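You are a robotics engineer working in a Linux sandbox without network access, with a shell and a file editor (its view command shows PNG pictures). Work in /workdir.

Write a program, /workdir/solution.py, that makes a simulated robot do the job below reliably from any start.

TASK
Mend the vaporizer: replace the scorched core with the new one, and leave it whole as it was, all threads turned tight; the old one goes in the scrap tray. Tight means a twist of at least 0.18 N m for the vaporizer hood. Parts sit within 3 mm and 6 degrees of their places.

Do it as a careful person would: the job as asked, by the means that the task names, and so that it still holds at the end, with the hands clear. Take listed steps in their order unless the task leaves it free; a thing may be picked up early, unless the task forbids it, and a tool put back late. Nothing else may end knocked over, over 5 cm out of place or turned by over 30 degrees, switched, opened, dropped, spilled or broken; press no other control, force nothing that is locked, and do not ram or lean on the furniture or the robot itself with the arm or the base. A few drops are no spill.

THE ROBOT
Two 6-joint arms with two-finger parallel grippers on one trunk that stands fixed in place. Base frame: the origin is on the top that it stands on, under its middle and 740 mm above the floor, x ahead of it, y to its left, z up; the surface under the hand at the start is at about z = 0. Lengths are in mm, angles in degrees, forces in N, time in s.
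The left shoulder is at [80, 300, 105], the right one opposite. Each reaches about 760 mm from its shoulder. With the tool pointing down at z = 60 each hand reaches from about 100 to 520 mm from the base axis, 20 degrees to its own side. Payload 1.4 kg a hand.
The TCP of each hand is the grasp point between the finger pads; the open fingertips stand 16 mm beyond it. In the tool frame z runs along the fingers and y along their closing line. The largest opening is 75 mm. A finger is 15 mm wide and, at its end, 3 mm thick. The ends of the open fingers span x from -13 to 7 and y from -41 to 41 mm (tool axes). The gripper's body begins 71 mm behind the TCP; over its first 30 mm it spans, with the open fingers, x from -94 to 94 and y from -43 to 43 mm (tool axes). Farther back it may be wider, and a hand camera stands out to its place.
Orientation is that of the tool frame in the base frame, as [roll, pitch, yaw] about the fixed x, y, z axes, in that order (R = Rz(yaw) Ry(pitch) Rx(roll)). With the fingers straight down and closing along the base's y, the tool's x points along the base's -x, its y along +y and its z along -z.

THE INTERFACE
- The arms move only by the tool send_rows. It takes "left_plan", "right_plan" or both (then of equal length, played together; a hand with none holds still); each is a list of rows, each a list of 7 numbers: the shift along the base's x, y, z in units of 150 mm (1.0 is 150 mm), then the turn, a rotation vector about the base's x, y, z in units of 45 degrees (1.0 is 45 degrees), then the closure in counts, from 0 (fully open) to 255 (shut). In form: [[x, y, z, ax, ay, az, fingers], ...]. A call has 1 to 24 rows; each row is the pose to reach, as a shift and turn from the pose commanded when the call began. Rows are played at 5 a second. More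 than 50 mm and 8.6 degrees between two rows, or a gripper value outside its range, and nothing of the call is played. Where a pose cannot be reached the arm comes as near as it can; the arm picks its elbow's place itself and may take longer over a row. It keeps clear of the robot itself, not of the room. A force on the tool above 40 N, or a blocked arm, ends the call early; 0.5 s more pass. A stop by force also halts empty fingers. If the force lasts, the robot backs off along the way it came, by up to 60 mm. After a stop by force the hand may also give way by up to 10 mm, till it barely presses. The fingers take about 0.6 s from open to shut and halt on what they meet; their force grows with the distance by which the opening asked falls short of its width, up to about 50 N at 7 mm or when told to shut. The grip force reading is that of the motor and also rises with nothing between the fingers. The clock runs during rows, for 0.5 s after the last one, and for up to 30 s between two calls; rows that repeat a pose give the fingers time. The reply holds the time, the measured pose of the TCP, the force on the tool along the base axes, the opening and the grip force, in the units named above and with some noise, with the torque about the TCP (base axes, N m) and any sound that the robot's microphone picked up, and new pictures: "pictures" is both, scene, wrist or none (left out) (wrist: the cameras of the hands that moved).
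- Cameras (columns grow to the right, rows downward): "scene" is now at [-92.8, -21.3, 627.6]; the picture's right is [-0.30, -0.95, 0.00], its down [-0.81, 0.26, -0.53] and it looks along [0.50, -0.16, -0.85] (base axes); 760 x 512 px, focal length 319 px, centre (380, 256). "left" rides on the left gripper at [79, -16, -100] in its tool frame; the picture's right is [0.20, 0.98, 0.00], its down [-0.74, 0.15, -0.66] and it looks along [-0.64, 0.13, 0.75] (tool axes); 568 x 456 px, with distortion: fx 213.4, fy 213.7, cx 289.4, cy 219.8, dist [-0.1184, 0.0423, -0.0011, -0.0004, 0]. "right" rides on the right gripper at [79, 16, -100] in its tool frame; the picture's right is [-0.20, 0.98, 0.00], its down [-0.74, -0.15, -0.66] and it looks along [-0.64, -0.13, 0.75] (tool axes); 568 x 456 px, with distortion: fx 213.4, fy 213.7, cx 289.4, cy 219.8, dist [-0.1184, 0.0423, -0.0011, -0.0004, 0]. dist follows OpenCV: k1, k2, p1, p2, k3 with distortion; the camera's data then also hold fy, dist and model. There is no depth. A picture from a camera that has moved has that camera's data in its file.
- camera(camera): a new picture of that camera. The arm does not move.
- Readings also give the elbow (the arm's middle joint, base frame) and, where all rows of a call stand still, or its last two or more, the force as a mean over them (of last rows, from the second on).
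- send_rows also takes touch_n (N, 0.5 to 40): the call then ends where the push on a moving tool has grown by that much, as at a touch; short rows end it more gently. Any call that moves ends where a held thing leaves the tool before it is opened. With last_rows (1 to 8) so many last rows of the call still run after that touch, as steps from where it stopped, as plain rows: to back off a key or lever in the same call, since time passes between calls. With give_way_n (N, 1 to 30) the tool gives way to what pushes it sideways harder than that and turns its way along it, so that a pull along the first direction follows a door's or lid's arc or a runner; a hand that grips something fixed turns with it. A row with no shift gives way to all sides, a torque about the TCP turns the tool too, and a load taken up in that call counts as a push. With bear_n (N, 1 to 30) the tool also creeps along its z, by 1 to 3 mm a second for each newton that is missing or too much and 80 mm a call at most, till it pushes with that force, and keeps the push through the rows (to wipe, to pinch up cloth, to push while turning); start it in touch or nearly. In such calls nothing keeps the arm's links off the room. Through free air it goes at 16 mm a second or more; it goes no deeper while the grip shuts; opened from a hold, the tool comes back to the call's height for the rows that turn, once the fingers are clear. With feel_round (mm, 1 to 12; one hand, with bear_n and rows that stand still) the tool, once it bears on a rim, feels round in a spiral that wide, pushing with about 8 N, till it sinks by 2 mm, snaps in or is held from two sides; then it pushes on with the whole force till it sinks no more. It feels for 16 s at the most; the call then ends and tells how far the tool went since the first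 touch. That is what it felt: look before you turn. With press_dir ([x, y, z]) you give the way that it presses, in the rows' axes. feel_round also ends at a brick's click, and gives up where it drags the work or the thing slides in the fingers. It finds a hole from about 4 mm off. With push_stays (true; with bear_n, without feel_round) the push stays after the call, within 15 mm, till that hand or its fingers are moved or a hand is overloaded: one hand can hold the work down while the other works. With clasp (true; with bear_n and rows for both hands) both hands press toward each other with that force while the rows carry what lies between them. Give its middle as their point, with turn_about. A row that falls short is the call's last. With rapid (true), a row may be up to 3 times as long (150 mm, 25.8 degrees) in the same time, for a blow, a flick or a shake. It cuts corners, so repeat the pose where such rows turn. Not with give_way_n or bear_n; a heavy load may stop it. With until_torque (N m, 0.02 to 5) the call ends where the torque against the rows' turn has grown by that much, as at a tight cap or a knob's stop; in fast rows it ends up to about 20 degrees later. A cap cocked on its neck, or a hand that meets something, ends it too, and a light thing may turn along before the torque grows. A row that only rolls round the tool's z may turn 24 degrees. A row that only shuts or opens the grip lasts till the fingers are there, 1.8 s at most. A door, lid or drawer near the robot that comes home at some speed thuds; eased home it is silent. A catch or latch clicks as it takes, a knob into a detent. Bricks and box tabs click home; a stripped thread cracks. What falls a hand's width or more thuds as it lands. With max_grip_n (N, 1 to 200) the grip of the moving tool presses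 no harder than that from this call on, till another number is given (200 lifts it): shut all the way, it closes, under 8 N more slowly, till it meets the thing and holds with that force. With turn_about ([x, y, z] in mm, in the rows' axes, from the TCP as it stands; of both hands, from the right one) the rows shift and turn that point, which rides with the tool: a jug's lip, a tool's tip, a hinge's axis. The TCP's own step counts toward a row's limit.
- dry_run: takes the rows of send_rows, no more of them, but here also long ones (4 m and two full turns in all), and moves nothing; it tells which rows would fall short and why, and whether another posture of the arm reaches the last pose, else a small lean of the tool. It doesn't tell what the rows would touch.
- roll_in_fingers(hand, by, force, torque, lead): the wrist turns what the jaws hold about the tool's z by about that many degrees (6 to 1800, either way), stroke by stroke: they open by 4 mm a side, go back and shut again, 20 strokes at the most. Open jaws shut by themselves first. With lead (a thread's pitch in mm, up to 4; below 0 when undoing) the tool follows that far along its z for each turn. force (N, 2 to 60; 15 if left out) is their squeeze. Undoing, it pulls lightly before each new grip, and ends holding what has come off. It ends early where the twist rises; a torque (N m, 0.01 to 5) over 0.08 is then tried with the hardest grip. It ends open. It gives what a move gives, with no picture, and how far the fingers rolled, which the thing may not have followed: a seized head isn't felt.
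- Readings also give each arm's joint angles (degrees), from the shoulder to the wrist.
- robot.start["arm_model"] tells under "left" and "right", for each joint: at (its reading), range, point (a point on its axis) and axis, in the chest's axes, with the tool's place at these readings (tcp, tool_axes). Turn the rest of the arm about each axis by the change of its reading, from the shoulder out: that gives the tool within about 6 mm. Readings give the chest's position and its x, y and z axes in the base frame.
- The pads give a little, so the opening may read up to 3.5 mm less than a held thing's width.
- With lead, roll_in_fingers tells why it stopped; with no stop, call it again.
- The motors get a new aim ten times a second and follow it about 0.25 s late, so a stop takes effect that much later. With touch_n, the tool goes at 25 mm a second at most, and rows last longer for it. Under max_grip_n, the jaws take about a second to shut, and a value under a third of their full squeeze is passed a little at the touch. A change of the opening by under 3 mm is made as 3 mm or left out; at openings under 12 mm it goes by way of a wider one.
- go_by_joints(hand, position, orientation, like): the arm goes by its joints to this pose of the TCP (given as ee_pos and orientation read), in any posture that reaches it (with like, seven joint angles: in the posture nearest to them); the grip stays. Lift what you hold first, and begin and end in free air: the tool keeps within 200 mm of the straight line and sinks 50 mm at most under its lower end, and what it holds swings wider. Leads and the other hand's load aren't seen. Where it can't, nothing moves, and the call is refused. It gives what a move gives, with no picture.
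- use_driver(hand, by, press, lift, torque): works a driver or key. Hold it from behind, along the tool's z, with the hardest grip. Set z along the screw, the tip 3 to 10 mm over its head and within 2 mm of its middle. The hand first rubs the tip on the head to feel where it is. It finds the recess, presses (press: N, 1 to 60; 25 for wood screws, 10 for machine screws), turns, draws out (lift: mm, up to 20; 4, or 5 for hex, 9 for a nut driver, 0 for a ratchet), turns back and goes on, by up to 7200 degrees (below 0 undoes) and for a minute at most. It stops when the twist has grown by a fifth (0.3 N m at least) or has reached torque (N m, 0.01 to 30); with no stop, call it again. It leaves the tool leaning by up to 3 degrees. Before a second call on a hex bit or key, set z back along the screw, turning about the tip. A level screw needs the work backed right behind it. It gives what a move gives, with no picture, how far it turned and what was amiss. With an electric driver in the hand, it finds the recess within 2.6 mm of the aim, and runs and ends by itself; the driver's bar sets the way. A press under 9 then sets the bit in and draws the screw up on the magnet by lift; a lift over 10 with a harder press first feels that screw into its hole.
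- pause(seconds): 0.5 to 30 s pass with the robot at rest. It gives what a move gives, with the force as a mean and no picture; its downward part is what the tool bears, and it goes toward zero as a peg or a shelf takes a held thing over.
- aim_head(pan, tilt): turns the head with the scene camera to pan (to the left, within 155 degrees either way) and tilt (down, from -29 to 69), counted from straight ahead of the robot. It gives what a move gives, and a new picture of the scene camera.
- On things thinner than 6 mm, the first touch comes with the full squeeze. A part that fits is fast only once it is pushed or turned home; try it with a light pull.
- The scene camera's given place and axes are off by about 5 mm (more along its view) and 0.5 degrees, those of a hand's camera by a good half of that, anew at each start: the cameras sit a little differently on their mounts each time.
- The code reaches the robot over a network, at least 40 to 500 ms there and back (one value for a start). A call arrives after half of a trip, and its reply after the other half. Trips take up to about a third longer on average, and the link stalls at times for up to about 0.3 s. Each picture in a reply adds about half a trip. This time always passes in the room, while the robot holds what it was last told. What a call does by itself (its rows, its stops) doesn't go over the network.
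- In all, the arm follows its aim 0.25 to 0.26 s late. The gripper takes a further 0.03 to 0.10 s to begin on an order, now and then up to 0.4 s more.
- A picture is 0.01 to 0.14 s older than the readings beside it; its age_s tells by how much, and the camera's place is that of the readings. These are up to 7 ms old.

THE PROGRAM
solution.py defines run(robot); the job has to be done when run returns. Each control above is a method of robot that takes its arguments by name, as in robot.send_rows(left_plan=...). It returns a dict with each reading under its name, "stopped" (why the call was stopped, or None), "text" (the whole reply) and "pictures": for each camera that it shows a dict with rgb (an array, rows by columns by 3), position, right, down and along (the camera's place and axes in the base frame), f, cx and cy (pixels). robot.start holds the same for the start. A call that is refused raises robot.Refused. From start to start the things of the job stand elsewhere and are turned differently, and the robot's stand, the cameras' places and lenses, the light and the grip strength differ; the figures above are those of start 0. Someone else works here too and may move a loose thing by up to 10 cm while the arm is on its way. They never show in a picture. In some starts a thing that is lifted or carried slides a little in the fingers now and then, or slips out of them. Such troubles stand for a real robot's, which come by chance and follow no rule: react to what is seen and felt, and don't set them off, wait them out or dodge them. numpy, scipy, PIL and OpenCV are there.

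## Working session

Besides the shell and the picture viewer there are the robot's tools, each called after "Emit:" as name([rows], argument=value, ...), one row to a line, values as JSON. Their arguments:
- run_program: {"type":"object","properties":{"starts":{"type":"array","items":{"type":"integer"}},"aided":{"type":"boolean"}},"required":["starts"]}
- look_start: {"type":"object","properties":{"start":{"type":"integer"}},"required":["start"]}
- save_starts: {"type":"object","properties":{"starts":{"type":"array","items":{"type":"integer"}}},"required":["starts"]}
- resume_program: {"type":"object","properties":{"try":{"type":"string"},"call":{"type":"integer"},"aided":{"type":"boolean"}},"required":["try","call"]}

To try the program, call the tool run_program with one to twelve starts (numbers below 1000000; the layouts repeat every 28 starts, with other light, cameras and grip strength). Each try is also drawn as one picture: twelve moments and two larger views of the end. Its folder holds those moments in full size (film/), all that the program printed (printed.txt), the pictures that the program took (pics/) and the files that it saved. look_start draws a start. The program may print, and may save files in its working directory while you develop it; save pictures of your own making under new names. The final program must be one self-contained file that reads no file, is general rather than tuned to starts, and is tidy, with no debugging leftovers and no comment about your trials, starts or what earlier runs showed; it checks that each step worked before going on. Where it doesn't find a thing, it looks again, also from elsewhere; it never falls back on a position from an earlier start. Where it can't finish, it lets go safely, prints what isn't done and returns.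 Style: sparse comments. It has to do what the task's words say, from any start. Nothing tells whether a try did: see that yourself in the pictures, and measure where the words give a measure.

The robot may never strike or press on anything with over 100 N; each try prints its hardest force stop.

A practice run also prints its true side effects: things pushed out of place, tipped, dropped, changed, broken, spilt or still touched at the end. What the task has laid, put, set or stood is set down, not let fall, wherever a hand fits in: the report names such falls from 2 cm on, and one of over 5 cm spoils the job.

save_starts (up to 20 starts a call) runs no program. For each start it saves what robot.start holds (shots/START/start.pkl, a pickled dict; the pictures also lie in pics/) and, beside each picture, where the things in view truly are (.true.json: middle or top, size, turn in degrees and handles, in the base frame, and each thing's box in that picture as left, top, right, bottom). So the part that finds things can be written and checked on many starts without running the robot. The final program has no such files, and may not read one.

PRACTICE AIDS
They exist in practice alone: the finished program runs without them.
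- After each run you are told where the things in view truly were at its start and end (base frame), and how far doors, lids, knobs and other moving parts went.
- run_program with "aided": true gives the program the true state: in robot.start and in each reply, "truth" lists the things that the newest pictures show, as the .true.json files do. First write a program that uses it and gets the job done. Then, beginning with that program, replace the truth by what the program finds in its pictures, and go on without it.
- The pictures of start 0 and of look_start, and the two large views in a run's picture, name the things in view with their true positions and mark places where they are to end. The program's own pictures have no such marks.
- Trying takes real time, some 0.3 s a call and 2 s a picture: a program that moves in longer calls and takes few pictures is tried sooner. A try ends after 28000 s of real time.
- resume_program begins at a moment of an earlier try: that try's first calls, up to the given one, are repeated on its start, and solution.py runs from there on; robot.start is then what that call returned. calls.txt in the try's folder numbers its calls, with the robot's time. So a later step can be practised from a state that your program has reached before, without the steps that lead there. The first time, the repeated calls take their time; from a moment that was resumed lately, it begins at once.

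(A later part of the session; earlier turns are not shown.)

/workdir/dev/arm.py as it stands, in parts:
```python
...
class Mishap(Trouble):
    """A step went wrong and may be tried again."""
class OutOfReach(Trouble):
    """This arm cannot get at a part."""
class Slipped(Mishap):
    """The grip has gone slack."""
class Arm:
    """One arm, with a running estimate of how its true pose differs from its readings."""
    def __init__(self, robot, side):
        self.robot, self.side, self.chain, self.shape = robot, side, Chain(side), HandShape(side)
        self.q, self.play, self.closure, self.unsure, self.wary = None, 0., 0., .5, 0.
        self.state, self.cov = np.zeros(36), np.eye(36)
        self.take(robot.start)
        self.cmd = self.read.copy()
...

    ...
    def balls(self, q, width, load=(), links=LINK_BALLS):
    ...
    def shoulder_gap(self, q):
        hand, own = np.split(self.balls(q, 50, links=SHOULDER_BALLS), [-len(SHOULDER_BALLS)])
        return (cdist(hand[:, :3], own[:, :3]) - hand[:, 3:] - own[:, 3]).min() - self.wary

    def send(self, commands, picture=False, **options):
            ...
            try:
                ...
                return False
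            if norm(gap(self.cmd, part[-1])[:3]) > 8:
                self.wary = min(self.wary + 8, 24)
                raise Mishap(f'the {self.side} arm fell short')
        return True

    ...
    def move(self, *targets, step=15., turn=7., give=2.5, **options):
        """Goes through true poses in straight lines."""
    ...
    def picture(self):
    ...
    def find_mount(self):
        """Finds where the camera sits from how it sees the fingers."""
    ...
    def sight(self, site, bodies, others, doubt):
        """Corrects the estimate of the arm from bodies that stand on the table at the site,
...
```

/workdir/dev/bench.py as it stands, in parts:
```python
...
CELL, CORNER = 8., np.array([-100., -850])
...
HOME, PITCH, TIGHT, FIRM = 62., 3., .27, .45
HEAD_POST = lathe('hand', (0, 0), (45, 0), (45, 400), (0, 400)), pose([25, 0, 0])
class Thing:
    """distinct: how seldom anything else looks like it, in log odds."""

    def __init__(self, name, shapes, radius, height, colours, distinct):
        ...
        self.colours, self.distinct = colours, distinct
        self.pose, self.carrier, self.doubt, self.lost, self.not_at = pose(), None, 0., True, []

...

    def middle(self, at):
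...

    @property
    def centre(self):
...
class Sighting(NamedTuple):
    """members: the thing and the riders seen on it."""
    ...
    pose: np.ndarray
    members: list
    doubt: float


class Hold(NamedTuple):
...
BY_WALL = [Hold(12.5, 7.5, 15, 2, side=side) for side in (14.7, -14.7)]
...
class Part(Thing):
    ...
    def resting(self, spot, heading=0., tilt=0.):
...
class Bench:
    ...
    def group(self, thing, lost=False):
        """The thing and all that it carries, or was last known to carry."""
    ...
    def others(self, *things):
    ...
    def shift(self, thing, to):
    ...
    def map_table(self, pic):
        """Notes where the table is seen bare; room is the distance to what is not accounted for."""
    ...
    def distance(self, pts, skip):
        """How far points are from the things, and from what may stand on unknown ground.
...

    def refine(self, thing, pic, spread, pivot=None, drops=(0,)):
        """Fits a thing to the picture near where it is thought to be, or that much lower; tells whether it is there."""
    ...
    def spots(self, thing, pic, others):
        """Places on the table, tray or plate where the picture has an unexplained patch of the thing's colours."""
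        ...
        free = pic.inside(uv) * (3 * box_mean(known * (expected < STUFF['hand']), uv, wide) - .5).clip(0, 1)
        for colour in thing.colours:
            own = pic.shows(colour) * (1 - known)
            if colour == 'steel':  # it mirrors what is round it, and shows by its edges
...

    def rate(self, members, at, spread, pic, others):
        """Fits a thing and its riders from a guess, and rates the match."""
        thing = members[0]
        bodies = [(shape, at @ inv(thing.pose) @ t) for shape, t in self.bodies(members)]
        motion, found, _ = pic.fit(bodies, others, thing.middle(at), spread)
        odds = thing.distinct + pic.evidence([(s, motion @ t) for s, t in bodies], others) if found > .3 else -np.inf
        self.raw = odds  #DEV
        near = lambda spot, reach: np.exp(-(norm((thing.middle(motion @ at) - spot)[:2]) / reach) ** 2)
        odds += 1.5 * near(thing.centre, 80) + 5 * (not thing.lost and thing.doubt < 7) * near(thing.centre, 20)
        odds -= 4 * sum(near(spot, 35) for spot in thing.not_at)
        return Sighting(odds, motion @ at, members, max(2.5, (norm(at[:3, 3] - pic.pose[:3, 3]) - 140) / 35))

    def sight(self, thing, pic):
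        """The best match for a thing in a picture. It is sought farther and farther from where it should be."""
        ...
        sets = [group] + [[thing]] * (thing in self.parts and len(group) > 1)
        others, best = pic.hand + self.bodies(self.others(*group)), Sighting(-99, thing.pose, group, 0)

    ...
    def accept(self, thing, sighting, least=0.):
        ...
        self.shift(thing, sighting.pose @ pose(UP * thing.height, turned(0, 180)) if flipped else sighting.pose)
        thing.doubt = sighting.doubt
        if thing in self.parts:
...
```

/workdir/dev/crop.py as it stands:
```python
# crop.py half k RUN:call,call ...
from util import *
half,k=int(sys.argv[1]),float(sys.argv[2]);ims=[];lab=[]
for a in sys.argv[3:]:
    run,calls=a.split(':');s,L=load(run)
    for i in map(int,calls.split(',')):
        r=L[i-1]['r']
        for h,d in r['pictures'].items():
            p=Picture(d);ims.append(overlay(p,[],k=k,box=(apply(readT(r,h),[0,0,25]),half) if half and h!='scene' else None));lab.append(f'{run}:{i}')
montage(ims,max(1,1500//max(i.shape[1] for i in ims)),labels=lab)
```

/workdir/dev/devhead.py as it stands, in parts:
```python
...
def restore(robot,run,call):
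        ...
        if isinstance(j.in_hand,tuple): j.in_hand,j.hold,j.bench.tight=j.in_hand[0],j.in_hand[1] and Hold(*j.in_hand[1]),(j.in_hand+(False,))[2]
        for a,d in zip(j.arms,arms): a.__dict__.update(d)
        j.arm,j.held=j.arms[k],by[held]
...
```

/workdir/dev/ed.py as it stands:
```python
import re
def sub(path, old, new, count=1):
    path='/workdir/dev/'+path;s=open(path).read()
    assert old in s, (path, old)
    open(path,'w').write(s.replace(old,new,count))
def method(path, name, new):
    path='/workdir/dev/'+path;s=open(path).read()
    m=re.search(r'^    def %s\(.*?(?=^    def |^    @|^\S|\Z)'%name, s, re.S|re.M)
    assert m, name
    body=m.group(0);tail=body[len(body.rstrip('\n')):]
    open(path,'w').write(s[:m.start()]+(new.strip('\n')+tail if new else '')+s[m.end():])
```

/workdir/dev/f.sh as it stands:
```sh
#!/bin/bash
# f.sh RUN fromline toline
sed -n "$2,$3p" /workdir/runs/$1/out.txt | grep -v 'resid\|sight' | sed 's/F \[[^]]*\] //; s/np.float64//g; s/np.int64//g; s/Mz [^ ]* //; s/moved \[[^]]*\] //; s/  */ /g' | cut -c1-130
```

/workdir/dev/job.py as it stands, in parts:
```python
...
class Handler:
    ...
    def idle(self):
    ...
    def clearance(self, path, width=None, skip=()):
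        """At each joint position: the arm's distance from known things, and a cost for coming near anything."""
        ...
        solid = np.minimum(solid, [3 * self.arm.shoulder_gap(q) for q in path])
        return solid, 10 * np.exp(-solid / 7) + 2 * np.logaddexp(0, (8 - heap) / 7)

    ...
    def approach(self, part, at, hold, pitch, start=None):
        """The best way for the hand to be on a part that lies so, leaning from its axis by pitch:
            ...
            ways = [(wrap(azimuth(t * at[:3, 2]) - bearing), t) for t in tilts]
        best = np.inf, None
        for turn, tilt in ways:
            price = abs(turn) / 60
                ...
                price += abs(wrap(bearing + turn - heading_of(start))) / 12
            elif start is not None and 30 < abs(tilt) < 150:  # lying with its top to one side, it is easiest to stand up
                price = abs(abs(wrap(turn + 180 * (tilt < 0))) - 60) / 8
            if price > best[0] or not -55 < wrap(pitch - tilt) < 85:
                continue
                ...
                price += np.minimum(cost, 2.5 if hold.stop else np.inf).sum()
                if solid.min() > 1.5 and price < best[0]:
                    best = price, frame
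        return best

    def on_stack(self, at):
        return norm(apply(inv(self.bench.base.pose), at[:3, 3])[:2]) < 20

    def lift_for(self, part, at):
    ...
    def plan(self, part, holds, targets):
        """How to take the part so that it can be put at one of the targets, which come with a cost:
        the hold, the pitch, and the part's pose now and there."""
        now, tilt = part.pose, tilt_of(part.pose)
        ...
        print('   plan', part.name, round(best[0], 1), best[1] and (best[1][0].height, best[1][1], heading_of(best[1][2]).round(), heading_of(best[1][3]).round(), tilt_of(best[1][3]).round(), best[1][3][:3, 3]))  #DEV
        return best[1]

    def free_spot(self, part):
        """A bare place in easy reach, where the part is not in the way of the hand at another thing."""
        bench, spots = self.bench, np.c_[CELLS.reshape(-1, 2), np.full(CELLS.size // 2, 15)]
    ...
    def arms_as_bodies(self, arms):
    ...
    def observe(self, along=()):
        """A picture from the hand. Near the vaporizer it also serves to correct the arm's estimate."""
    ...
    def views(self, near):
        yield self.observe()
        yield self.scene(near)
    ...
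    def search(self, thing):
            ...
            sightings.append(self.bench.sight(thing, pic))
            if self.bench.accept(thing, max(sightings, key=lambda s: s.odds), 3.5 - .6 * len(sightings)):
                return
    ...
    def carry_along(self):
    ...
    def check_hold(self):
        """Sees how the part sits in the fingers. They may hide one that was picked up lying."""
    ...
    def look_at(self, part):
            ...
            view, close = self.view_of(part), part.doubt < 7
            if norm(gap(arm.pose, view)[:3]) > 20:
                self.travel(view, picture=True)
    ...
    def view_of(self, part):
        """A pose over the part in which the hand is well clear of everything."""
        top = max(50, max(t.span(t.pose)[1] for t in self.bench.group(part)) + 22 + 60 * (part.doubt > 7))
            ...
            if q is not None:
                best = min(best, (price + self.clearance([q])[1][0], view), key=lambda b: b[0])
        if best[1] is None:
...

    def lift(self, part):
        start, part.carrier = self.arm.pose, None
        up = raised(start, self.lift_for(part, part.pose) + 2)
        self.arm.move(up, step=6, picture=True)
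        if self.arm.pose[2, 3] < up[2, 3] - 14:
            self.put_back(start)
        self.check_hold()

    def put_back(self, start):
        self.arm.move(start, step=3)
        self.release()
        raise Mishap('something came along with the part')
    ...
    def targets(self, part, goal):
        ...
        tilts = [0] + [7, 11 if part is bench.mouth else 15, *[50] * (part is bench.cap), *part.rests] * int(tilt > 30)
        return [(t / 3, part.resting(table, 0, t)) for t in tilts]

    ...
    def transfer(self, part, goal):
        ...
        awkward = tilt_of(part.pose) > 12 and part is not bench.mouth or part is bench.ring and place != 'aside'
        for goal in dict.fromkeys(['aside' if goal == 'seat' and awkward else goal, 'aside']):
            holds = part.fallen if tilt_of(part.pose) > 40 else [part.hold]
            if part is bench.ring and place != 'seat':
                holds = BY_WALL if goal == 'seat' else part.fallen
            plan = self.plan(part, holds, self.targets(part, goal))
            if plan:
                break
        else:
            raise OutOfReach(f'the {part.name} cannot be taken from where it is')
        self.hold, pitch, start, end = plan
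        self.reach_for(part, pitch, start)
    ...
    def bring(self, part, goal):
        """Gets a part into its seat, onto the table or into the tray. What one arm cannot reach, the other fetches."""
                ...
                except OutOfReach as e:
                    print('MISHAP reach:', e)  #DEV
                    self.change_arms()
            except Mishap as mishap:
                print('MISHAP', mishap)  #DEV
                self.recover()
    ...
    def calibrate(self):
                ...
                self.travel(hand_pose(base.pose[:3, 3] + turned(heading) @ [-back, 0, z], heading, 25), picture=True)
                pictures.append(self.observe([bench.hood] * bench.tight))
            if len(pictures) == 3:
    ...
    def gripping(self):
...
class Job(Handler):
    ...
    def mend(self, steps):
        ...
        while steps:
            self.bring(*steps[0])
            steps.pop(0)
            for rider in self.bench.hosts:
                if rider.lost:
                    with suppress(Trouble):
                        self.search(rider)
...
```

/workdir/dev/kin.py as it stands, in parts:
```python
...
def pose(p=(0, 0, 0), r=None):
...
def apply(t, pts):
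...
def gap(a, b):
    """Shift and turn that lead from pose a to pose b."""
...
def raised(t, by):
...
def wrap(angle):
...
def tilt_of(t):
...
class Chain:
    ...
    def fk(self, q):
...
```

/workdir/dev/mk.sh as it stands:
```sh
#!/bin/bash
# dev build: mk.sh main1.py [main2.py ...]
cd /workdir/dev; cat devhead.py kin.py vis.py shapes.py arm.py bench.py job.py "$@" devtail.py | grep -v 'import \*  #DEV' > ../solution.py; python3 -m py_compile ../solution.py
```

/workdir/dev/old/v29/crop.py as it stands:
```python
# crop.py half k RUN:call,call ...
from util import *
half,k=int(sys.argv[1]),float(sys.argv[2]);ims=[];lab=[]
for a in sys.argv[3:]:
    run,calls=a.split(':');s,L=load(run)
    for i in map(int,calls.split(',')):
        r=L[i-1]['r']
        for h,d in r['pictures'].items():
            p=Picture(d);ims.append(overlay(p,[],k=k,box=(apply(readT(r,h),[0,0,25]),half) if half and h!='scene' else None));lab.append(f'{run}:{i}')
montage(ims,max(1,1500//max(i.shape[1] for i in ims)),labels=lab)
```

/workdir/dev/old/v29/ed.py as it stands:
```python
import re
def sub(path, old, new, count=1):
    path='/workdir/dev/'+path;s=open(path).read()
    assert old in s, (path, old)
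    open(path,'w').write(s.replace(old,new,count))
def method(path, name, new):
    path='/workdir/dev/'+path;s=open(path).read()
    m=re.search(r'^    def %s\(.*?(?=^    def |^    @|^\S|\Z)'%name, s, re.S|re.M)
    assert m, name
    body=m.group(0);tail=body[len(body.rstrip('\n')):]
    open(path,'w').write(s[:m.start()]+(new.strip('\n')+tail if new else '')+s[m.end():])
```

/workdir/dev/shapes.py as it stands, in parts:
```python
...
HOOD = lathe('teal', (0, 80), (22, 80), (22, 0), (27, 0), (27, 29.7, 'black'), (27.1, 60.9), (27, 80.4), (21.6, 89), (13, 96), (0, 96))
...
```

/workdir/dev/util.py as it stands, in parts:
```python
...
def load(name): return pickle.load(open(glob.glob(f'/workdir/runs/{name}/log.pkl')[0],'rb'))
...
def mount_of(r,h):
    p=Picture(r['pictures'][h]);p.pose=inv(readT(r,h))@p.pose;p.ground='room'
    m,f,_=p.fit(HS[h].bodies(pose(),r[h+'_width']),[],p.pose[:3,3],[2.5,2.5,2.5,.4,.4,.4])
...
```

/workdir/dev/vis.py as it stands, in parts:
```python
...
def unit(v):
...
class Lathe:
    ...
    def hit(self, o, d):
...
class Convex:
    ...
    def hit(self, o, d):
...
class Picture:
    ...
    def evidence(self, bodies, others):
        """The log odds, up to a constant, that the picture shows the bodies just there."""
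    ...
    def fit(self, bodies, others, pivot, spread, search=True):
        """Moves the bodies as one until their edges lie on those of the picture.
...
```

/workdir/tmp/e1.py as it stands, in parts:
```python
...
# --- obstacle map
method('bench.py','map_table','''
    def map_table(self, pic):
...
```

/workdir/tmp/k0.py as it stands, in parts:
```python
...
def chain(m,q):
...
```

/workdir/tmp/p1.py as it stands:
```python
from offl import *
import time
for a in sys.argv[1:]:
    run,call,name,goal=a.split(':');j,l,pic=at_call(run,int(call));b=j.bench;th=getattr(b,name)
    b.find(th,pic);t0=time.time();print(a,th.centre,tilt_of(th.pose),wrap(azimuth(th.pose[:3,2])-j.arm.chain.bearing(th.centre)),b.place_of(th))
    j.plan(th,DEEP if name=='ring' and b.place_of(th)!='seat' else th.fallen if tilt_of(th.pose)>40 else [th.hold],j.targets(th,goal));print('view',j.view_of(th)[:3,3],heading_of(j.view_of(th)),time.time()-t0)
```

```bash
cd /workdir; grep -ho "the [a-z ]* leant on [a-z ]*" runs/0[23]*/out.txt | sort | uniq -c; cp -r dev/*.py dev/old/ 2>/dev/null; cat > tmp/ed1.py <<'E'
from ed import *
# barred poses
sub('arm.py',"self.q, self.play, self.closure, self.unsure, self.wary = None, 0., 0., .5, 0.","self.q, self.play, self.closure, self.unsure, self.barred = None, 0., 0., .5, []")
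sub('arm.py',"own[:, 3]).min() - self.wary","own[:, 3]).min()")
sub('arm.py',"""            if norm(gap(self.cmd, part[-1])[:3]) > 8:
                self.wary = min(self.wary + 8, 24)
                raise Mishap(f'the {self.side} arm fell short')
""","""            if norm(gap(self.cmd, part[-1])[:3]) > 8 or 'leant on' in reply['text']:
                self.barred.append(commands[-1])
                raise Mishap(f'something is in the way of the {self.side} arm')
""")
sub('job.py',"""        return solid, 10 * np.exp(-solid / 7) + 2 * np.logaddexp(0, (8 - heap) / 7)""",
"""        barred = [sum(norm(gap(t, self.arm.chain.fk(q))) < 25 for t in self.arm.barred) for q in path]
        solid = np.where(barred, np.minimum(solid, 0), solid)
        return solid, 10 * np.exp(-solid / 7) + 2 * np.logaddexp(0, (8 - heap) / 7)""")
# line of sight
sub('bench.py',"    def refine(self,",'''    def hidden(self, part, eye):
        """The share of a part that other things hide from there."""
        rays = part.balls(part.pose)[:, :3] - eye
        depth = [shape.hit(apply(inv(t), eye), unit(rays) @ t[:3, :3])[0]
                 for shape, t in self.bodies(self.others(*self.group(part))) + [HEAD_POST]]
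        return np.mean(np.min(depth, 0) < norm(rays, axis=1) - 2 * part.radius)

    def refine(self,''')
sub('job.py',"""                best = min(best, (price + self.clearance([q])[1][0], view), key=lambda b: b[0])""",
"""                price += self.clearance([q])[1][0] + 8 * self.bench.hidden(part, (view @ self.arm.mount)[:3, 3]) ** 2
                best = min(best, (price, view), key=lambda b: b[0])""")
sub('job.py',"in which the hand is well clear of everything.","in which the hand is clear of everything and can see it.")
sub('job.py',"if norm(gap(arm.pose, view)[:3]) > 20:","if norm(gap(arm.pose, view) / [20, 20, 20, 40, 40, 70]) > 1 or part.not_at:")
# only on the table
sub('bench.py',"""        for colour in thing.colours:
""","""        free *= (CELL * ndimage.distance_transform_edt(~self.bare).ravel() < thing.radius + 30) | (spots[:, 2] > 0)
        for colour in thing.colours:
""")
# trust
sub('bench.py',"self.pose, self.carrier, self.doubt, self.lost, self.not_at = pose(), None, 0., True, []","self.pose, self.carrier, self.doubt, self.trust, self.lost, self.not_at = pose(), None, 0., 5., True, []")
sub('bench.py','"""distinct: how seldom anything else looks like it, in log odds."""','"""distinct: how seldom anything else looks like it, in log odds. trust: the same for its last sighting.\n    doubt: how far its pose may be off."""')
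sub('bench.py',"    members: list\n    doubt: float\n","    members: list\n    doubt: float = 0.\n    trust: float = 0.\n")
sub('bench.py',"Sighting(-99, thing.pose, group, 0)","Sighting(-99, thing.pose, group)")
method('bench.py','rate','''    def rate(self, members, at, spread, pic, others):
        """Fits a thing and its riders from a guess, and rates the match."""
        thing = members[0]
        bodies = [(shape, at @ inv(thing.pose) @ t) for shape, t in self.bodies(members)]
        motion, found, _ = pic.fit(bodies, others, thing.middle(at), spread)
        odds = thing.distinct + pic.evidence([(s, motion @ t) for s, t in bodies], others) if found > .3 else -np.inf
        self.raw = odds  #DEV
        near = lambda spot, reach: np.exp(-(norm((thing.middle(motion @ at) - spot)[:2]) / reach) ** 2)
        expected = 1.5 * near(thing.centre, 80) + thing.trust * (not thing.lost and thing.doubt < 7) * near(thing.centre, 20)
        expected -= 4 * sum(near(spot, 35) for spot in thing.not_at)
        doubt = max(2.5, (norm(at[:3, 3] - pic.pose[:3, 3]) - 140) / 35)
        return Sighting(odds + expected, motion @ at, members, doubt, np.clip(odds - 1, 0, 5))
''')
sub('bench.py',"thing.doubt = sighting.doubt","thing.doubt, thing.trust = sighting.doubt, sighting.trust")
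sub('job.py',"3.5 - .6 * len(sightings))","max(3.5 - .6 * len(sightings), -1))")
sub('job.py',"if self.arm.pose[2, 3] < up[2, 3] - 14:","if self.arm.pose[2, 3] < up[2, 3] - 14 and self.on_stack(part.pose):")
# sight with the hood
method('job.py','observe','''    def observe(self):
        """A picture from the hand. Near the vaporizer it also serves to correct the arm's estimate."""
        arm, bench, base = self.arm, self.bench, self.bench.base
        arm.picture()
        if not arm.mounted and not self.held:
            arm.find_mount()
        self.carry_along()
        if norm(arm.pose[:2, 3] - base.pose[:2, 3]) < 70 and not base.lost:
            fixed = base.bodies() + [(HOOD, raised(base.pose, HOME))] * bench.tight
            site = arm.sight(base.pose, fixed, bench.bodies(bench.others(base, *[bench.hood] * bench.tight)), base.doubt)
            if site is not None:
                bench.shift(base, site)
                base.doubt = .5
                self.carry_along()
            elif tilt_of(arm.pose) > 135:
                base.lost = True
                raise Mishap('the vaporizer is not where it was')
        pic = arm.picture()
        pic.hand += self.arms_as_bodies([self.idle])
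        bench.map_table(pic)
        return pic
''')
sub('job.py',"self.observe([bench.hood] * bench.tight)","self.observe()")
sub('job.py',"""            self.bring(*steps[0])
            steps.pop(0)
            for rider in self.bench.hosts:
                if rider.lost:
""","""            self.bring(*steps[0])
            for rider in self.bench.group(steps.pop(0)[0], lost=True):
                if rider.lost:
""")
E
./py tmp/ed1.py; cat tmp/e2.py; cat dev/ev.py; grep -h " any " runs/030*/out.txt | awk '{n=$2; for(i=3;i<=NF;i++) if($i=="any"){v=$(i-1)}; if (v<9) print n, v}' | sort -k1,1 -k2,2n | awk '{a[$1]=a[$1]" "$2} END{for(k in a) print k, a[k]}'
```

```text
      4 the left forearm leant on something
from ev import *
import collections
C=cases();R={**pickle.load(open('../tmp/res0.pkl','rb')),**pickle.load(open('../tmp/res1.pkl','rb'))};S=collections.defaultdict(list)
for i,c in enumerate(C):
    K,t=R[i]
    best=lambda ls,k=1:max([s[k] for s in K if s[2] in ls],default=-20)
    S[c['name'],c['scene']].append((i,best([2]),best([1]),best([0]),t))
    if not c['lost'] and (not K or K[0][2]!=2 or K[0][0]<5): print('act',i,c['name'],c['run'],c['call'],K and np.array(K[0][:3]))
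    if K and K[0][2]!=2 and K[0][0]>1.5: print('bad',i,c['name'],c['scene'],np.array(K[0][:3]),round(tilt_of(K[0][3])),c['truth'] and c['truth'][1],round(best([2],0),1))
for k,v in sorted(S.items()):
    v=np.array(v);t=v[v[:,1]>-20];print(k,len(v),len(t),'true',np.percentile(t[:,1],[10,30,50,90]).round(1) if len(t) else '','false',np.percentile(v[:,3],[50,80,95,100]).round(1),'wrongpose',(t[:,2]>t[:,1]).sum(),'falsewins',(t[:,3]>t[:,1:3].max(1)).sum(),'s',v[:,4].mean().round(1),v[:,4].max().round(1))
from offl import *
def cases(path='cases'): return pickle.load(open(f'/workdir/tmp/{path}.pkl','rb'))
def unpack(c):
    o,th,pic=pickle.loads(zlib.decompress(c['blob']));pic.rgb=np.float32(pic.rgb);b=Bench();by={t.name:t for t in b.things}
    for t,n in zip(o.things,b.things): n.pose,n.carrier,n.doubt,n.lost=t.pose,t.carrier and by[t.carrier.name],t.doubt,t.lost
    b.bare,b.room,b.tight=o.bare,o.room*1.,o.tight
    return b,by[th.name],pic
H={t.name:t.height for t in Bench().things}
def label(c,at):
    if not c['truth']: return 0
    d=norm((apply(at,UP*H[c['name']]/2)-c['truth'][0])*[1,1,1.5]);dt=abs(tilt_of(at)-c['truth'][1])
    if c['name']=='seal ring': dt=min(dt,abs(180-tilt_of(at)-c['truth'][1]))
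    return 2 if d<(26 if c['scene'] else 18) and dt<25 else 1 if d<42 else 0
if __name__=='__main__':
    part=int(sys.argv[1]);out={}
    for i,c in enumerate(cases()):
        if i%2!=part: continue
        b,th,pic=unpack(c);S=[];rate=b.rate;t0=time.process_time()
        def r2(*a):
            s=rate(*a)
            if s.odds>-15: S.append((s.odds,b.raw,label(c,s.pose),s.pose,len(s.members),pic.signs))
            return s
        b.rate=r2;b.sight(th,pic);out[i]=(sorted(S,key=lambda s:-s[0]),time.process_time()-t0)
    pickle.dump(out,open(f'/workdir/tmp/res{part}.pkl','wb'))
scrap  -99 -99 -99 -99 -99 -99 -99 -99 -99 -99 -99 -99 -99 -99 -99 2.38 2.97 3.57 4.14 4.16 4.92 5.0 5.42 5.42 5.83 6.17 6.45 6.77 6.92 6.96 7.1 7.29 7.32 7.47 7.79 8.1 8.32 8.36 8.61 8.72
herb  7.85
new  -11.56 -9.13 -8.31 -7.7 -7.3 -7.15 -7.14 -6.88 -6.56 -6.0 -5.9 -4.9 -4.49 -4.4 -4.01 -3.79 1.67 2.14 2.2 2.36 2.59 2.98 4.39 4.52 4.78 4.83 4.86 5.02 5.09 5.25 5.32 5.41 5.52 5.57 5.58 5.69 5.72 5.75 5.79 5.82 6.07 6.08 6.29 6.42 6.59 6.71 6.84 7.02 7.06 8.61 8.61 8.63 8.65
vaporizer  -99 -99 -99 -99 -99 -99 -99 -99 -99 0.3 6.26 7.76
mouthpiece  4.88 6.11
seal  8.85
```

```bash
cd /workdir; cat > tmp/ed1.py <<'E'
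from ed import *
sub('job.py',"8 * self.bench.hidden(part, (view @ self.arm.mount)[:3, 3]) ** 2","6 * self.bench.hidden(part, (view @ self.arm.mount)[:3, 3])")
sub('job.py',"""            elif start is not None and 30 < abs(tilt) < 150:  # lying with its top to one side, it is easiest to stand up
                price = abs(abs(wrap(turn + 180 * (tilt < 0))) - 60) / 8
""","""            elif laid:
                price = abs(wrap(turn + 180 * (tilt < 0))) / 30
""")
sub('job.py',"""        best = np.inf, None
        for turn, tilt in ways:""","""        best, laid = (np.inf, None), start is not None and 30 < tilt < 150 and part is not self.bench.old
        for turn, tilt in ways:""")
sub('job.py',"""                if solid.min() > 1.5 and price < best[0]:
""","""                if laid and price < best[0]:  # it still has to be stood up from there
                    price += min(self.approach(part, frame, hold, abs(tilt) - 30)[0], 15)
                if solid.min() > 1.5 and price < best[0]:
""")
sub('job.py',"""#DEV
        return best[1]

    def free_spot""","""#DEV
        return best

    def free_spot""")
sub('job.py','''        """How to take the part so that it can be put at one of the targets, which come with a cost:
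        the hold, the pitch, and the part's pose now and there."""''','''        """The cheapest way to take the part so that it can be put at one of the targets, which come with a cost.
        Gives the cost and the way: the hold, the pitch, and the part's pose now and there."""''')
sub('job.py',"""        for goal in dict.fromkeys(['aside' if goal == 'seat' and awkward else goal, 'aside']):
            holds = part.fallen if tilt_of(part.pose) > 40 else [part.hold]
            if part is bench.ring and place != 'seat':
                holds = BY_WALL if goal == 'seat' else part.fallen
            plan = self.plan(part, holds, self.targets(part, goal))
            if plan:
                break
        else:
            raise OutOfReach(f'the {part.name} cannot be taken from where it is')
""","""        lying, least, plan = tilt_of(part.pose) > 40, np.inf, None
        for aim in dict.fromkeys(['aside' if goal == 'seat' and awkward else goal, 'aside']):
            holds = part.fallen if lying else [part.hold]
            if part is bench.ring and place != 'seat':
                holds = BY_WALL if aim == 'seat' else part.fallen
            if plan is None or lying and least > 20:
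                price, way = self.plan(part, holds, self.targets(part, aim))
                if price < least - 10:
                    least, plan, goal = price, way, aim
        if plan is None:
            raise OutOfReach(f'the {part.name} cannot be taken from where it is')
""")
sub('job.py',"""                    print('MISHAP reach:', e)  #DEV
""","""                    print('MISHAP reach:', e)  #DEV
                    if self.arm is not self.main or norm(part.centre[:2] - self.idle.chain.foot) > 600:
                        raise
""")
E
./py tmp/ed1.py; cat > dev/x14.py <<'E'
# dev extra: lets go of parts on the way
_send=Arm.send;DROPS={};PICK=[None]
class Seq(list):
    def __float__(self): return float(self.pop(0) if len(self)>1 else self[0])
def send(self,commands,picture=False,**o):
    j=JOB[0];b=j.bench
    if 'rng' not in DROPS:
        rng=DROPS['rng']=np.random.default_rng(int(abs(j.head.sum()*1000)))
        K=[(b.hood,'aside'),(b.chamber,'aside'),(b.old,'tray'),(b.new,'seat'),(b.chamber,'seat'),(b.hood,'seat')]
        for i in rng.choice(len(K),NDROP,replace=False):
            p,g=K[i];DROPS[p,g]=rng.uniform(20,80)+(20 if (p,g)==K[0] else 0)
    if not j.held: PICK[0]=self.cmd.copy()
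    key=j.held,TAG[0].split('>')[-1]
    if key in DROPS:
        far=[i for i,c in enumerate(commands) if norm(c[:3,3]-PICK[0][:3,3])>DROPS[key]]
        if far:
            d=DROPS.pop(key);k=far[0];c=self.closure;C=(list(commands)+[commands[-1]]*3)[:k+3]
            print('DROP',key[0].name.split()[-1],key[1],gap(PICK[0],commands[k])[:3].round())
            w=255*(1-min(self.width+6,75)/75);self.closure=Seq([c]*k+[w,w,c])
            try: _send(self,C)
            finally: self.closure=c
            if not j.gripping(): raise Slipped('injected')
            commands=(list(commands)+[commands[-1]])[min(k+3,len(commands)):]
    return _send(self,commands,picture,**o)
Arm.send=send;NDROP=2
E
sed -i "s/for a,d in zip(j.arms,arms): a.__dict__.update(d)/for a,d in zip(j.arms,arms): a.__dict__.update(d)\n        j.main=[a for a in j.arms if a.side==L[5]['h']][0] if L[5]['h']!='scene' else j.arms[k]/" dev/devhead.py
./py tmp/p1.py 030_start161:193:mouth:aside 031_start189:231:mouth:seat 031_start189:231:mouth:aside 031_start144:161:mouth:aside 031_start149:70:hood:aside | grep -v MOVED; dev/f.sh 031_start149 110 143
```

```text
030_start161:193:mouth:aside [427.95 245.51  13.1 ] 99.36354097332658 166.9421936082532 aside
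   plan mouthpiece 53.2 (23, np.int64(-84), np.float64(-21.0), np.float64(65.0), np.float64(98.0), array([415.42, 230.18,  16.59]))
view [426.74 248.58  59.1 ] -68.42324359586533 1.7844624519348145
031_start189:231:mouth:seat [387.61 164.85  13.78] 99.58262810641538 101.82986003122471 aside
   plan mouthpiece 68.0 (23, np.int64(68), np.float64(79.0), np.float64(12.0), np.float64(0.0), array([241.54, 273.71, 146.  ]))
view [384.56 166.11  59.82] -22.417458832256898 0.8046531677246094
031_start189:231:mouth:aside [387.61 164.85  13.78] 99.58262810641538 101.82986003122471 aside
   plan mouthpiece 50.4 (23, np.int64(-56), np.float64(-101.0), np.float64(-103.0), np.float64(11.0), array([386.81, 152.99,   1.28]))
view [384.56 166.11  59.82] -22.417458832256898 4.059002161026001
031_start144:161:mouth:aside [ 405.61 -182.42   12.55] 98.53914821709805 5.295417492514844 aside
   plan mouthpiece 39.5 (23, np.int64(92), np.float64(24.0), np.float64(-78.0), np.float64(98.0), array([ 406.61, -263.81,   16.59]))
view [ 403.13 -180.24   58.43] -41.21062383608262 1.389357089996338
031_start149:70:hood:aside [333.26 202.51  33.12] 90.2248013051142 176.3726410059919 astray
   plan vaporizer hood 2.3 (62, np.int64(-40), np.float64(58.0), np.float64(-38.0), np.float64(0.0), array([236.,  30.,   0.]))
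view [330.11 196.73  88.52] 61.46363436572864 1.178889513015747
 fit vaporizer hood 0.76 [ 306.7 -175.2 128.5] tilt 0.9 ERR [2.7 0.8 1.5] ttilt 0
54 hood>aside [ 302.7 -177.2 224.2] lag [-1. -1.5 -3.6 0.1] w 53.4 32.7
 fit vaporizer hood 0.79 [ 305.8 -175.5 196.2] tilt 0.3 ERR [2.8 1.5 1.2] ttilt 1
 travel 9.2 clear 19.1 rows 17
55 hood>aside [231.6 -28.4 135.6] lag [0. 0. 0. 0.] w 31.4 0.1 heard: thud stopped in row 16 (right hand): the held thing left the
MISHAP stopped in row 16 (right hand): the held thing left the tool; the commanded pose is now the measured one
56 hood>aside [231.5 -28.3 135.1] lag [-0.1 0.1 -0.5 0.1] w 8.6 0.1
57 hood>aside [231.3 -28.2 135.1] lag [-0.3 0.2 -0.5 0.1] w 73.6 0.0
58 hood>aside [231.6 -27.9 165.7] lag [-0.1 -0.8 -0.1 0.2] w 73.6 0.1
 fit vaporizer hood 4.49 any 1 [332.6 208.7 30.9] tilt 90.3 ERR [4.6 4.7 3.9] ttilt 90
 travel 120.7 clear 59.0 rows 18
59 hood>aside [232.3 446.1 257. ] lag [ 1.4 1.3 0.5 -0.2] w 74.9 0.0
 travel 0.6 clear 80.1 rows 10
60 hood>aside [331.1 203.6 149.3] lag [ 1.1 -2.2 2.3 -0.2] w 73.6 0.2
 fit vaporizer hood 8.65 any 1 [330.2 208.8 33. ] tilt 90.6 ERR [2.2 4.8 6. ] ttilt 90
 travel 0.5 clear 27.7 rows 3
61 hood>aside [324.3 199.4 77.7] lag [ -0.1 -4.9 -12.2 -0.1] w 73.6 0.0
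 fit vaporizer hood 11.62 any 1 [329.3 209.1 34. ] tilt 90.7 ERR [1.3 5.1 7. ] ttilt 90
 plan vaporizer hood 2.2 (62, (-40), (60.0), (-37.0), (0.0), array([228., 30., 0.]))
 travel 1.9 clear 20.0 rows 10
62 hood>aside [317. 193.4 83.7] lag [ 0. 3.1 10.9 0.2] w 73.6 0.1
63 hood>aside [318.2 190.8 40.8] lag [ 0.6 1.3 6.9 -0.1] w 73.6 0.0
64 hood>aside [318.5 190.9 39.4] lag [ 0.9 1.4 5.5 -0. ] w 53.4 32.7
65 hood>aside [314.8 184.3 44.3] lag [ -4.7 -8.2 -28. -0. ] w 53.4 32.5
66 hood>aside [316.6 188. 39.5] lag [-1.9 -1.6 4.9 -0.1] w 53.4 32.4
67 hood>aside [316.6 187.9 39.7] lag [ 0. -0.1 0.2 0. ] w 53.4 32.1
68 hood>aside [316.5 187.9 39.6] lag [-0.2 -0.1 0.1 0. ] w 74.2 0.4
MISHAP something came along with the part
69 hood>aside [316.5 187.9 39.6] lag [0. 0. 0. 0.] w 74.2 0.4
```

```bash
cd /workdir; cat > tmp/ed1.py <<'E'
from ed import *
sub('job.py',"[(t / 3, part.resting(table, 0, t))","[(min(t / 3, 18), part.resting(table, 0, t))")
method('job.py','lift','''    def lift(self, part):
        start, part.carrier = self.arm.pose, None
        up = raised(start, self.lift_for(part, part.pose) + 2)
        self.arm.move(up, step=6, picture=True)
        sag = up[2, 3] - self.arm.pose[2, 3]
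        if sag > 14 and self.on_stack(part.pose):
            self.put_back(start)
        elif sag > 14:
            self.arm.move(raised(up, sag), step=8, give=10, picture=True)
        self.check_hold()
''')
E
./py tmp/ed1.py; tail -60 runs/031_start145/out.txt | grep -v "resid\|sight" | cut -c1-150 | grep -v "^    \|File" | tail -12; grep -n "MISHAP\|plan" runs/031_start145/out.txt | tail -12 | cut -c1-120; grep -h -A1 "hood>aside\|chamber>aside" runs/030*/out.txt | grep -B1 "^   fit" | grep -o "lag \[[^]]*\]" | tr -d '[]' | awk '{print $4}' | sort -n | head -5
```

```text
457 cap>seat [ 250.3 -419.9  254.8] lag [ 3.2 -0.5  0.4  0.8] F [0.0, 0.9, -0.4] Mz -0.01 w 33.8 0.1
   fit screen cap -99 any 1 [ 235.  -108.4  133.6] tilt 0.2 moved [0. 0. 0.] ERR [ -10.  -567.4 -120.4] ttilt 23
458 scene
   fit screen cap -8.25 any 1 [279.7 -38.   19.1] tilt 89.5 moved [  44.8   70.3 -114.5] ERR [  34.7 -497.  -234.9] ttilt 23
Traceback (most recent call last):
<run_path>.Trouble: the screen cap is nowhere to be seen
459 cap>seat [ 250.3 -419.9  254.6] lag [ 0.   0.  -0.2 -0.2] F [0.0, 0.0, -0.2] Mz 0.04 w 33.8 0.1
460 cap>seat [ 250.3 -419.9  254.6] lag [ 0.   0.  -0.2 -0.2] F [-1.5, 0.0, -0.1] Mz 0.01 w 47.2 0.1
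461 cap>seat [ 251.6 -420.7  284. ] lag [ 0.5 -0.2 -0.7 -0.3] F [-1.5, 0.4, -2.3] Mz 0.0 w 47.2 0.1
Stopped: the screen cap is nowhere to be seen. Not done: vaporizer hood fitted, mouthpiece fitted
   travel 0.2 clear 103.0 rows 2
462 cap>seat [ 234.9 -440.4  256.4] lag [3.  3.5 0.8 0.6] F [1.2, -0.4, 1.3] Mz 0.07 w 47.2 0.1
260:   plan new core 1.0 (35.5, 12, np.float64(34.0), np.float64(48.0), np.float64(0.0), array([ 234.07, -108.85,   64. 
303:   plan seal ring 8.0 (12.5, 2, np.float64(40.0), np.float64(48.0), np.float64(0.0), array([ 234.15, -107.11,  108. 
338:   plan herb chamber 4.0 (17, 15, np.float64(12.0), np.float64(48.0), np.float64(0.0), array([ 233.22, -108.05,   97
552:MISHAP reach: the mouthpiece cannot be made out
586:MISHAP reach: the mouthpiece is out of reach
698:   plan mouthpiece inf None
699:MISHAP reach: the mouthpiece cannot be taken from where it is
708:   plan mouthpiece 51.2 (23, np.int64(-120), np.float64(-106.0), np.float64(53.0), np.float64(98.0), array([324.25, 
718:MISHAP the fingers missed the mouthpiece
756:MISHAP reach: the mouthpiece is out of reach
952:MISHAP reach: the mouthpiece cannot be made out
1063:MISHAP reach: the mouthpiece is out of reach
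-6.4
-5.9
-5.2
-4.9
-4.9
```

```bash
cd /workdir; cat > tmp/q.py <<'E'
from util import *
st,L=load('031_start145');last=None
for i in range(165,len(L)):
    r=L[i-1]['r']
    if r.get('pictures') and 'truth' in r:
        t=thing(r,'herb chamber')
        if t:
            if last is None or norm(np.subtract(t['centre'],last))>3: last=t['centre'];print(' ',prev if 'prev' in dir() else 0,i,L[i-1]['tag'],t['centre'],t['tilt'])
            prev=i
E
./py tmp/q.py | head -4
```

```text
  0 165 chamber>seat [303.0, -252.0, 42.0] 1
  165 166 chamber>seat [245.0, -111.0, 127.0] 1
  166 169 chamber>seat [247.0, -110.0, 114.0] 0
  290 292 mouthpiece>aside [248.0, -105.0, 159.0] 38
```

```bash
cd /workdir; n=$(grep -n "^286 " runs/031_start145/out.txt | cut -d: -f1); dev/f.sh 031_start145 $n $((n+24));  ./py dev/crop.py 0 1 031_start145:288,289,290,292
```

```text
286 mouthpiece>aside [242.4 -95.5 93.6] lag [ 0.9 -0.6 5.2 0.2] w 47.2 0.1
287 mouthpiece>aside [241.1 -94.8 91.4] lag [-0.4 0.1 2.9 -0. ] w 35.6 20.2
MISHAP the fingers missed the mouthpiece
288 mouthpiece>aside [240.9 -94.8 91.4] lag [-0.5 -0.2 0.1 -0. ] w 35.6 20.1
289 mouthpiece>aside [241. -94.8 91.4] lag [-0.3 -0.1 0.1 -0. ] w 46.4 0.2
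290 mouthpiece>aside [240.7 -95.3 119.9] lag [-0.3 1.1 -6.4 -0.2] w 46.4 0.0
291 mouthpiece>aside [241. -95.3 121.1] lag [ 0. 1.1 -5.2 0.2] w 36.0 8.0
 travel 20.1 clear -0.7 rows 18
292 mouthpiece>aside [236.4 -99.8 181.3] lag [-0.6 1.5 -0.2 -0.5] w 35.6 5.0
 fit mouthpiece -7.83 any 1 [166. -80.4 26.8] tilt 180.0 moved [-72.9 23.3 -58. ]
 fit mouthpiece -5.19 any 1 [201.9 -36.3 71.4] tilt 95.5 moved [-37.1 67.6 -13.4]
293 scene
 fit mouthpiece -2.83 any 1 [ 191.1 -163.8 70.7] tilt 96.5 moved [-47.9 -59.9 -14.1]
 travel 0.7 clear 34.5 rows 9
294 mouthpiece>aside [150.5 96.6 253.3] lag [ 0.3 1.7 -3.3 -0.1] w 35.6 4.9
 fit mouthpiece -5.38 any 1 [253.8 -40.6 70.9] tilt 93.6 moved [ 14.8 63.3 -13.9]
295 scene
 fit mouthpiece -3.87 any 1 [ 188. -168. 70.4] tilt 97.3 moved [-51. -64.2 -14.4]
 travel 0.4 clear 79.2 rows 6
296 mouthpiece>aside [259.8 201.2 258.8] lag [-3.1 -0.6 -2.7 -0.3] w 35.6 4.8
```

View /workdir/tmp/a.png

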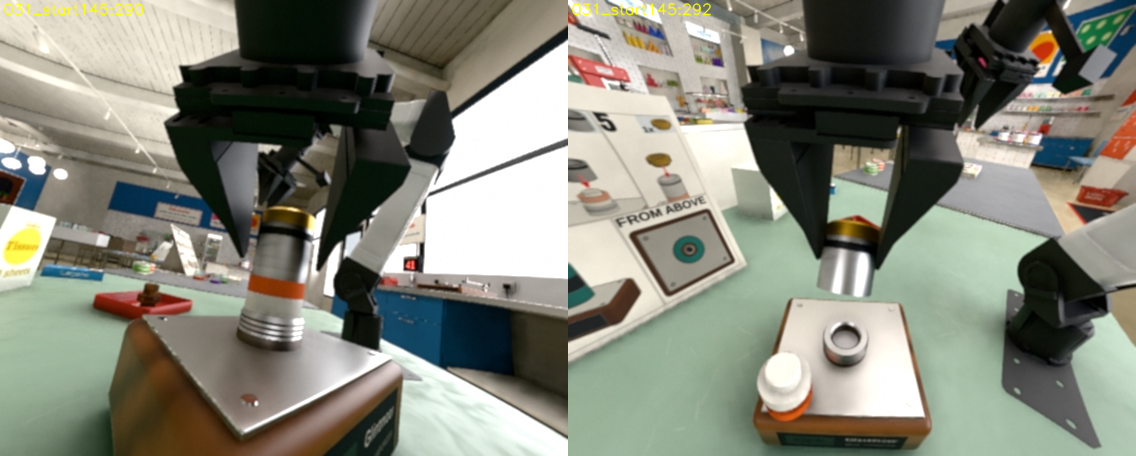

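```bash
cd /workdir; cat > tmp/ed1.py <<'E'
from ed import *
sub('bench.py',"""        odds = thing.distinct + pic.evidence([(s, motion @ t) for s, t in bodies], others) if found > .3 else -np.inf
        self.raw = odds  #DEV
        near = lambda spot, reach: np.exp(-(norm((thing.middle(motion @ at) - spot)[:2]) / reach) ** 2)
""","""        at, middle = motion @ at, thing.middle(motion @ at)
        if found < .3 or tilt_of(at) > 55 and self.distance(middle[None], [*members, self.tray])[0] < 0:
            return Sighting(-99, at, members)
        odds = thing.distinct + pic.evidence([(s, motion @ t) for s, t in bodies], others)
        self.raw = odds  #DEV
        near = lambda spot, reach: np.exp(-(norm((middle - spot)[:2]) / reach) ** 2)
""")
sub('bench.py',"odds + expected, motion @ at,","odds + expected, at,")
E
./py tmp/ed1.py; ./py tmp/p1.py 030_start161:206:mouth:seat | grep -v MOVED; cd dev; ./mk.sh x14.py
```

```text
030_start161:206:mouth:seat [404.73 208.42  12.35] 98.34192032291324 -80.22271693222584 aside
   plan mouthpiece 9.1 (23, np.int64(68), np.float64(-95.0), np.float64(12.0), np.float64(0.0), array([241.62, 273.39, 146.  ]))
view [401.54 209.27  58.43] -14.876765931388775 0.8219993114471436
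```

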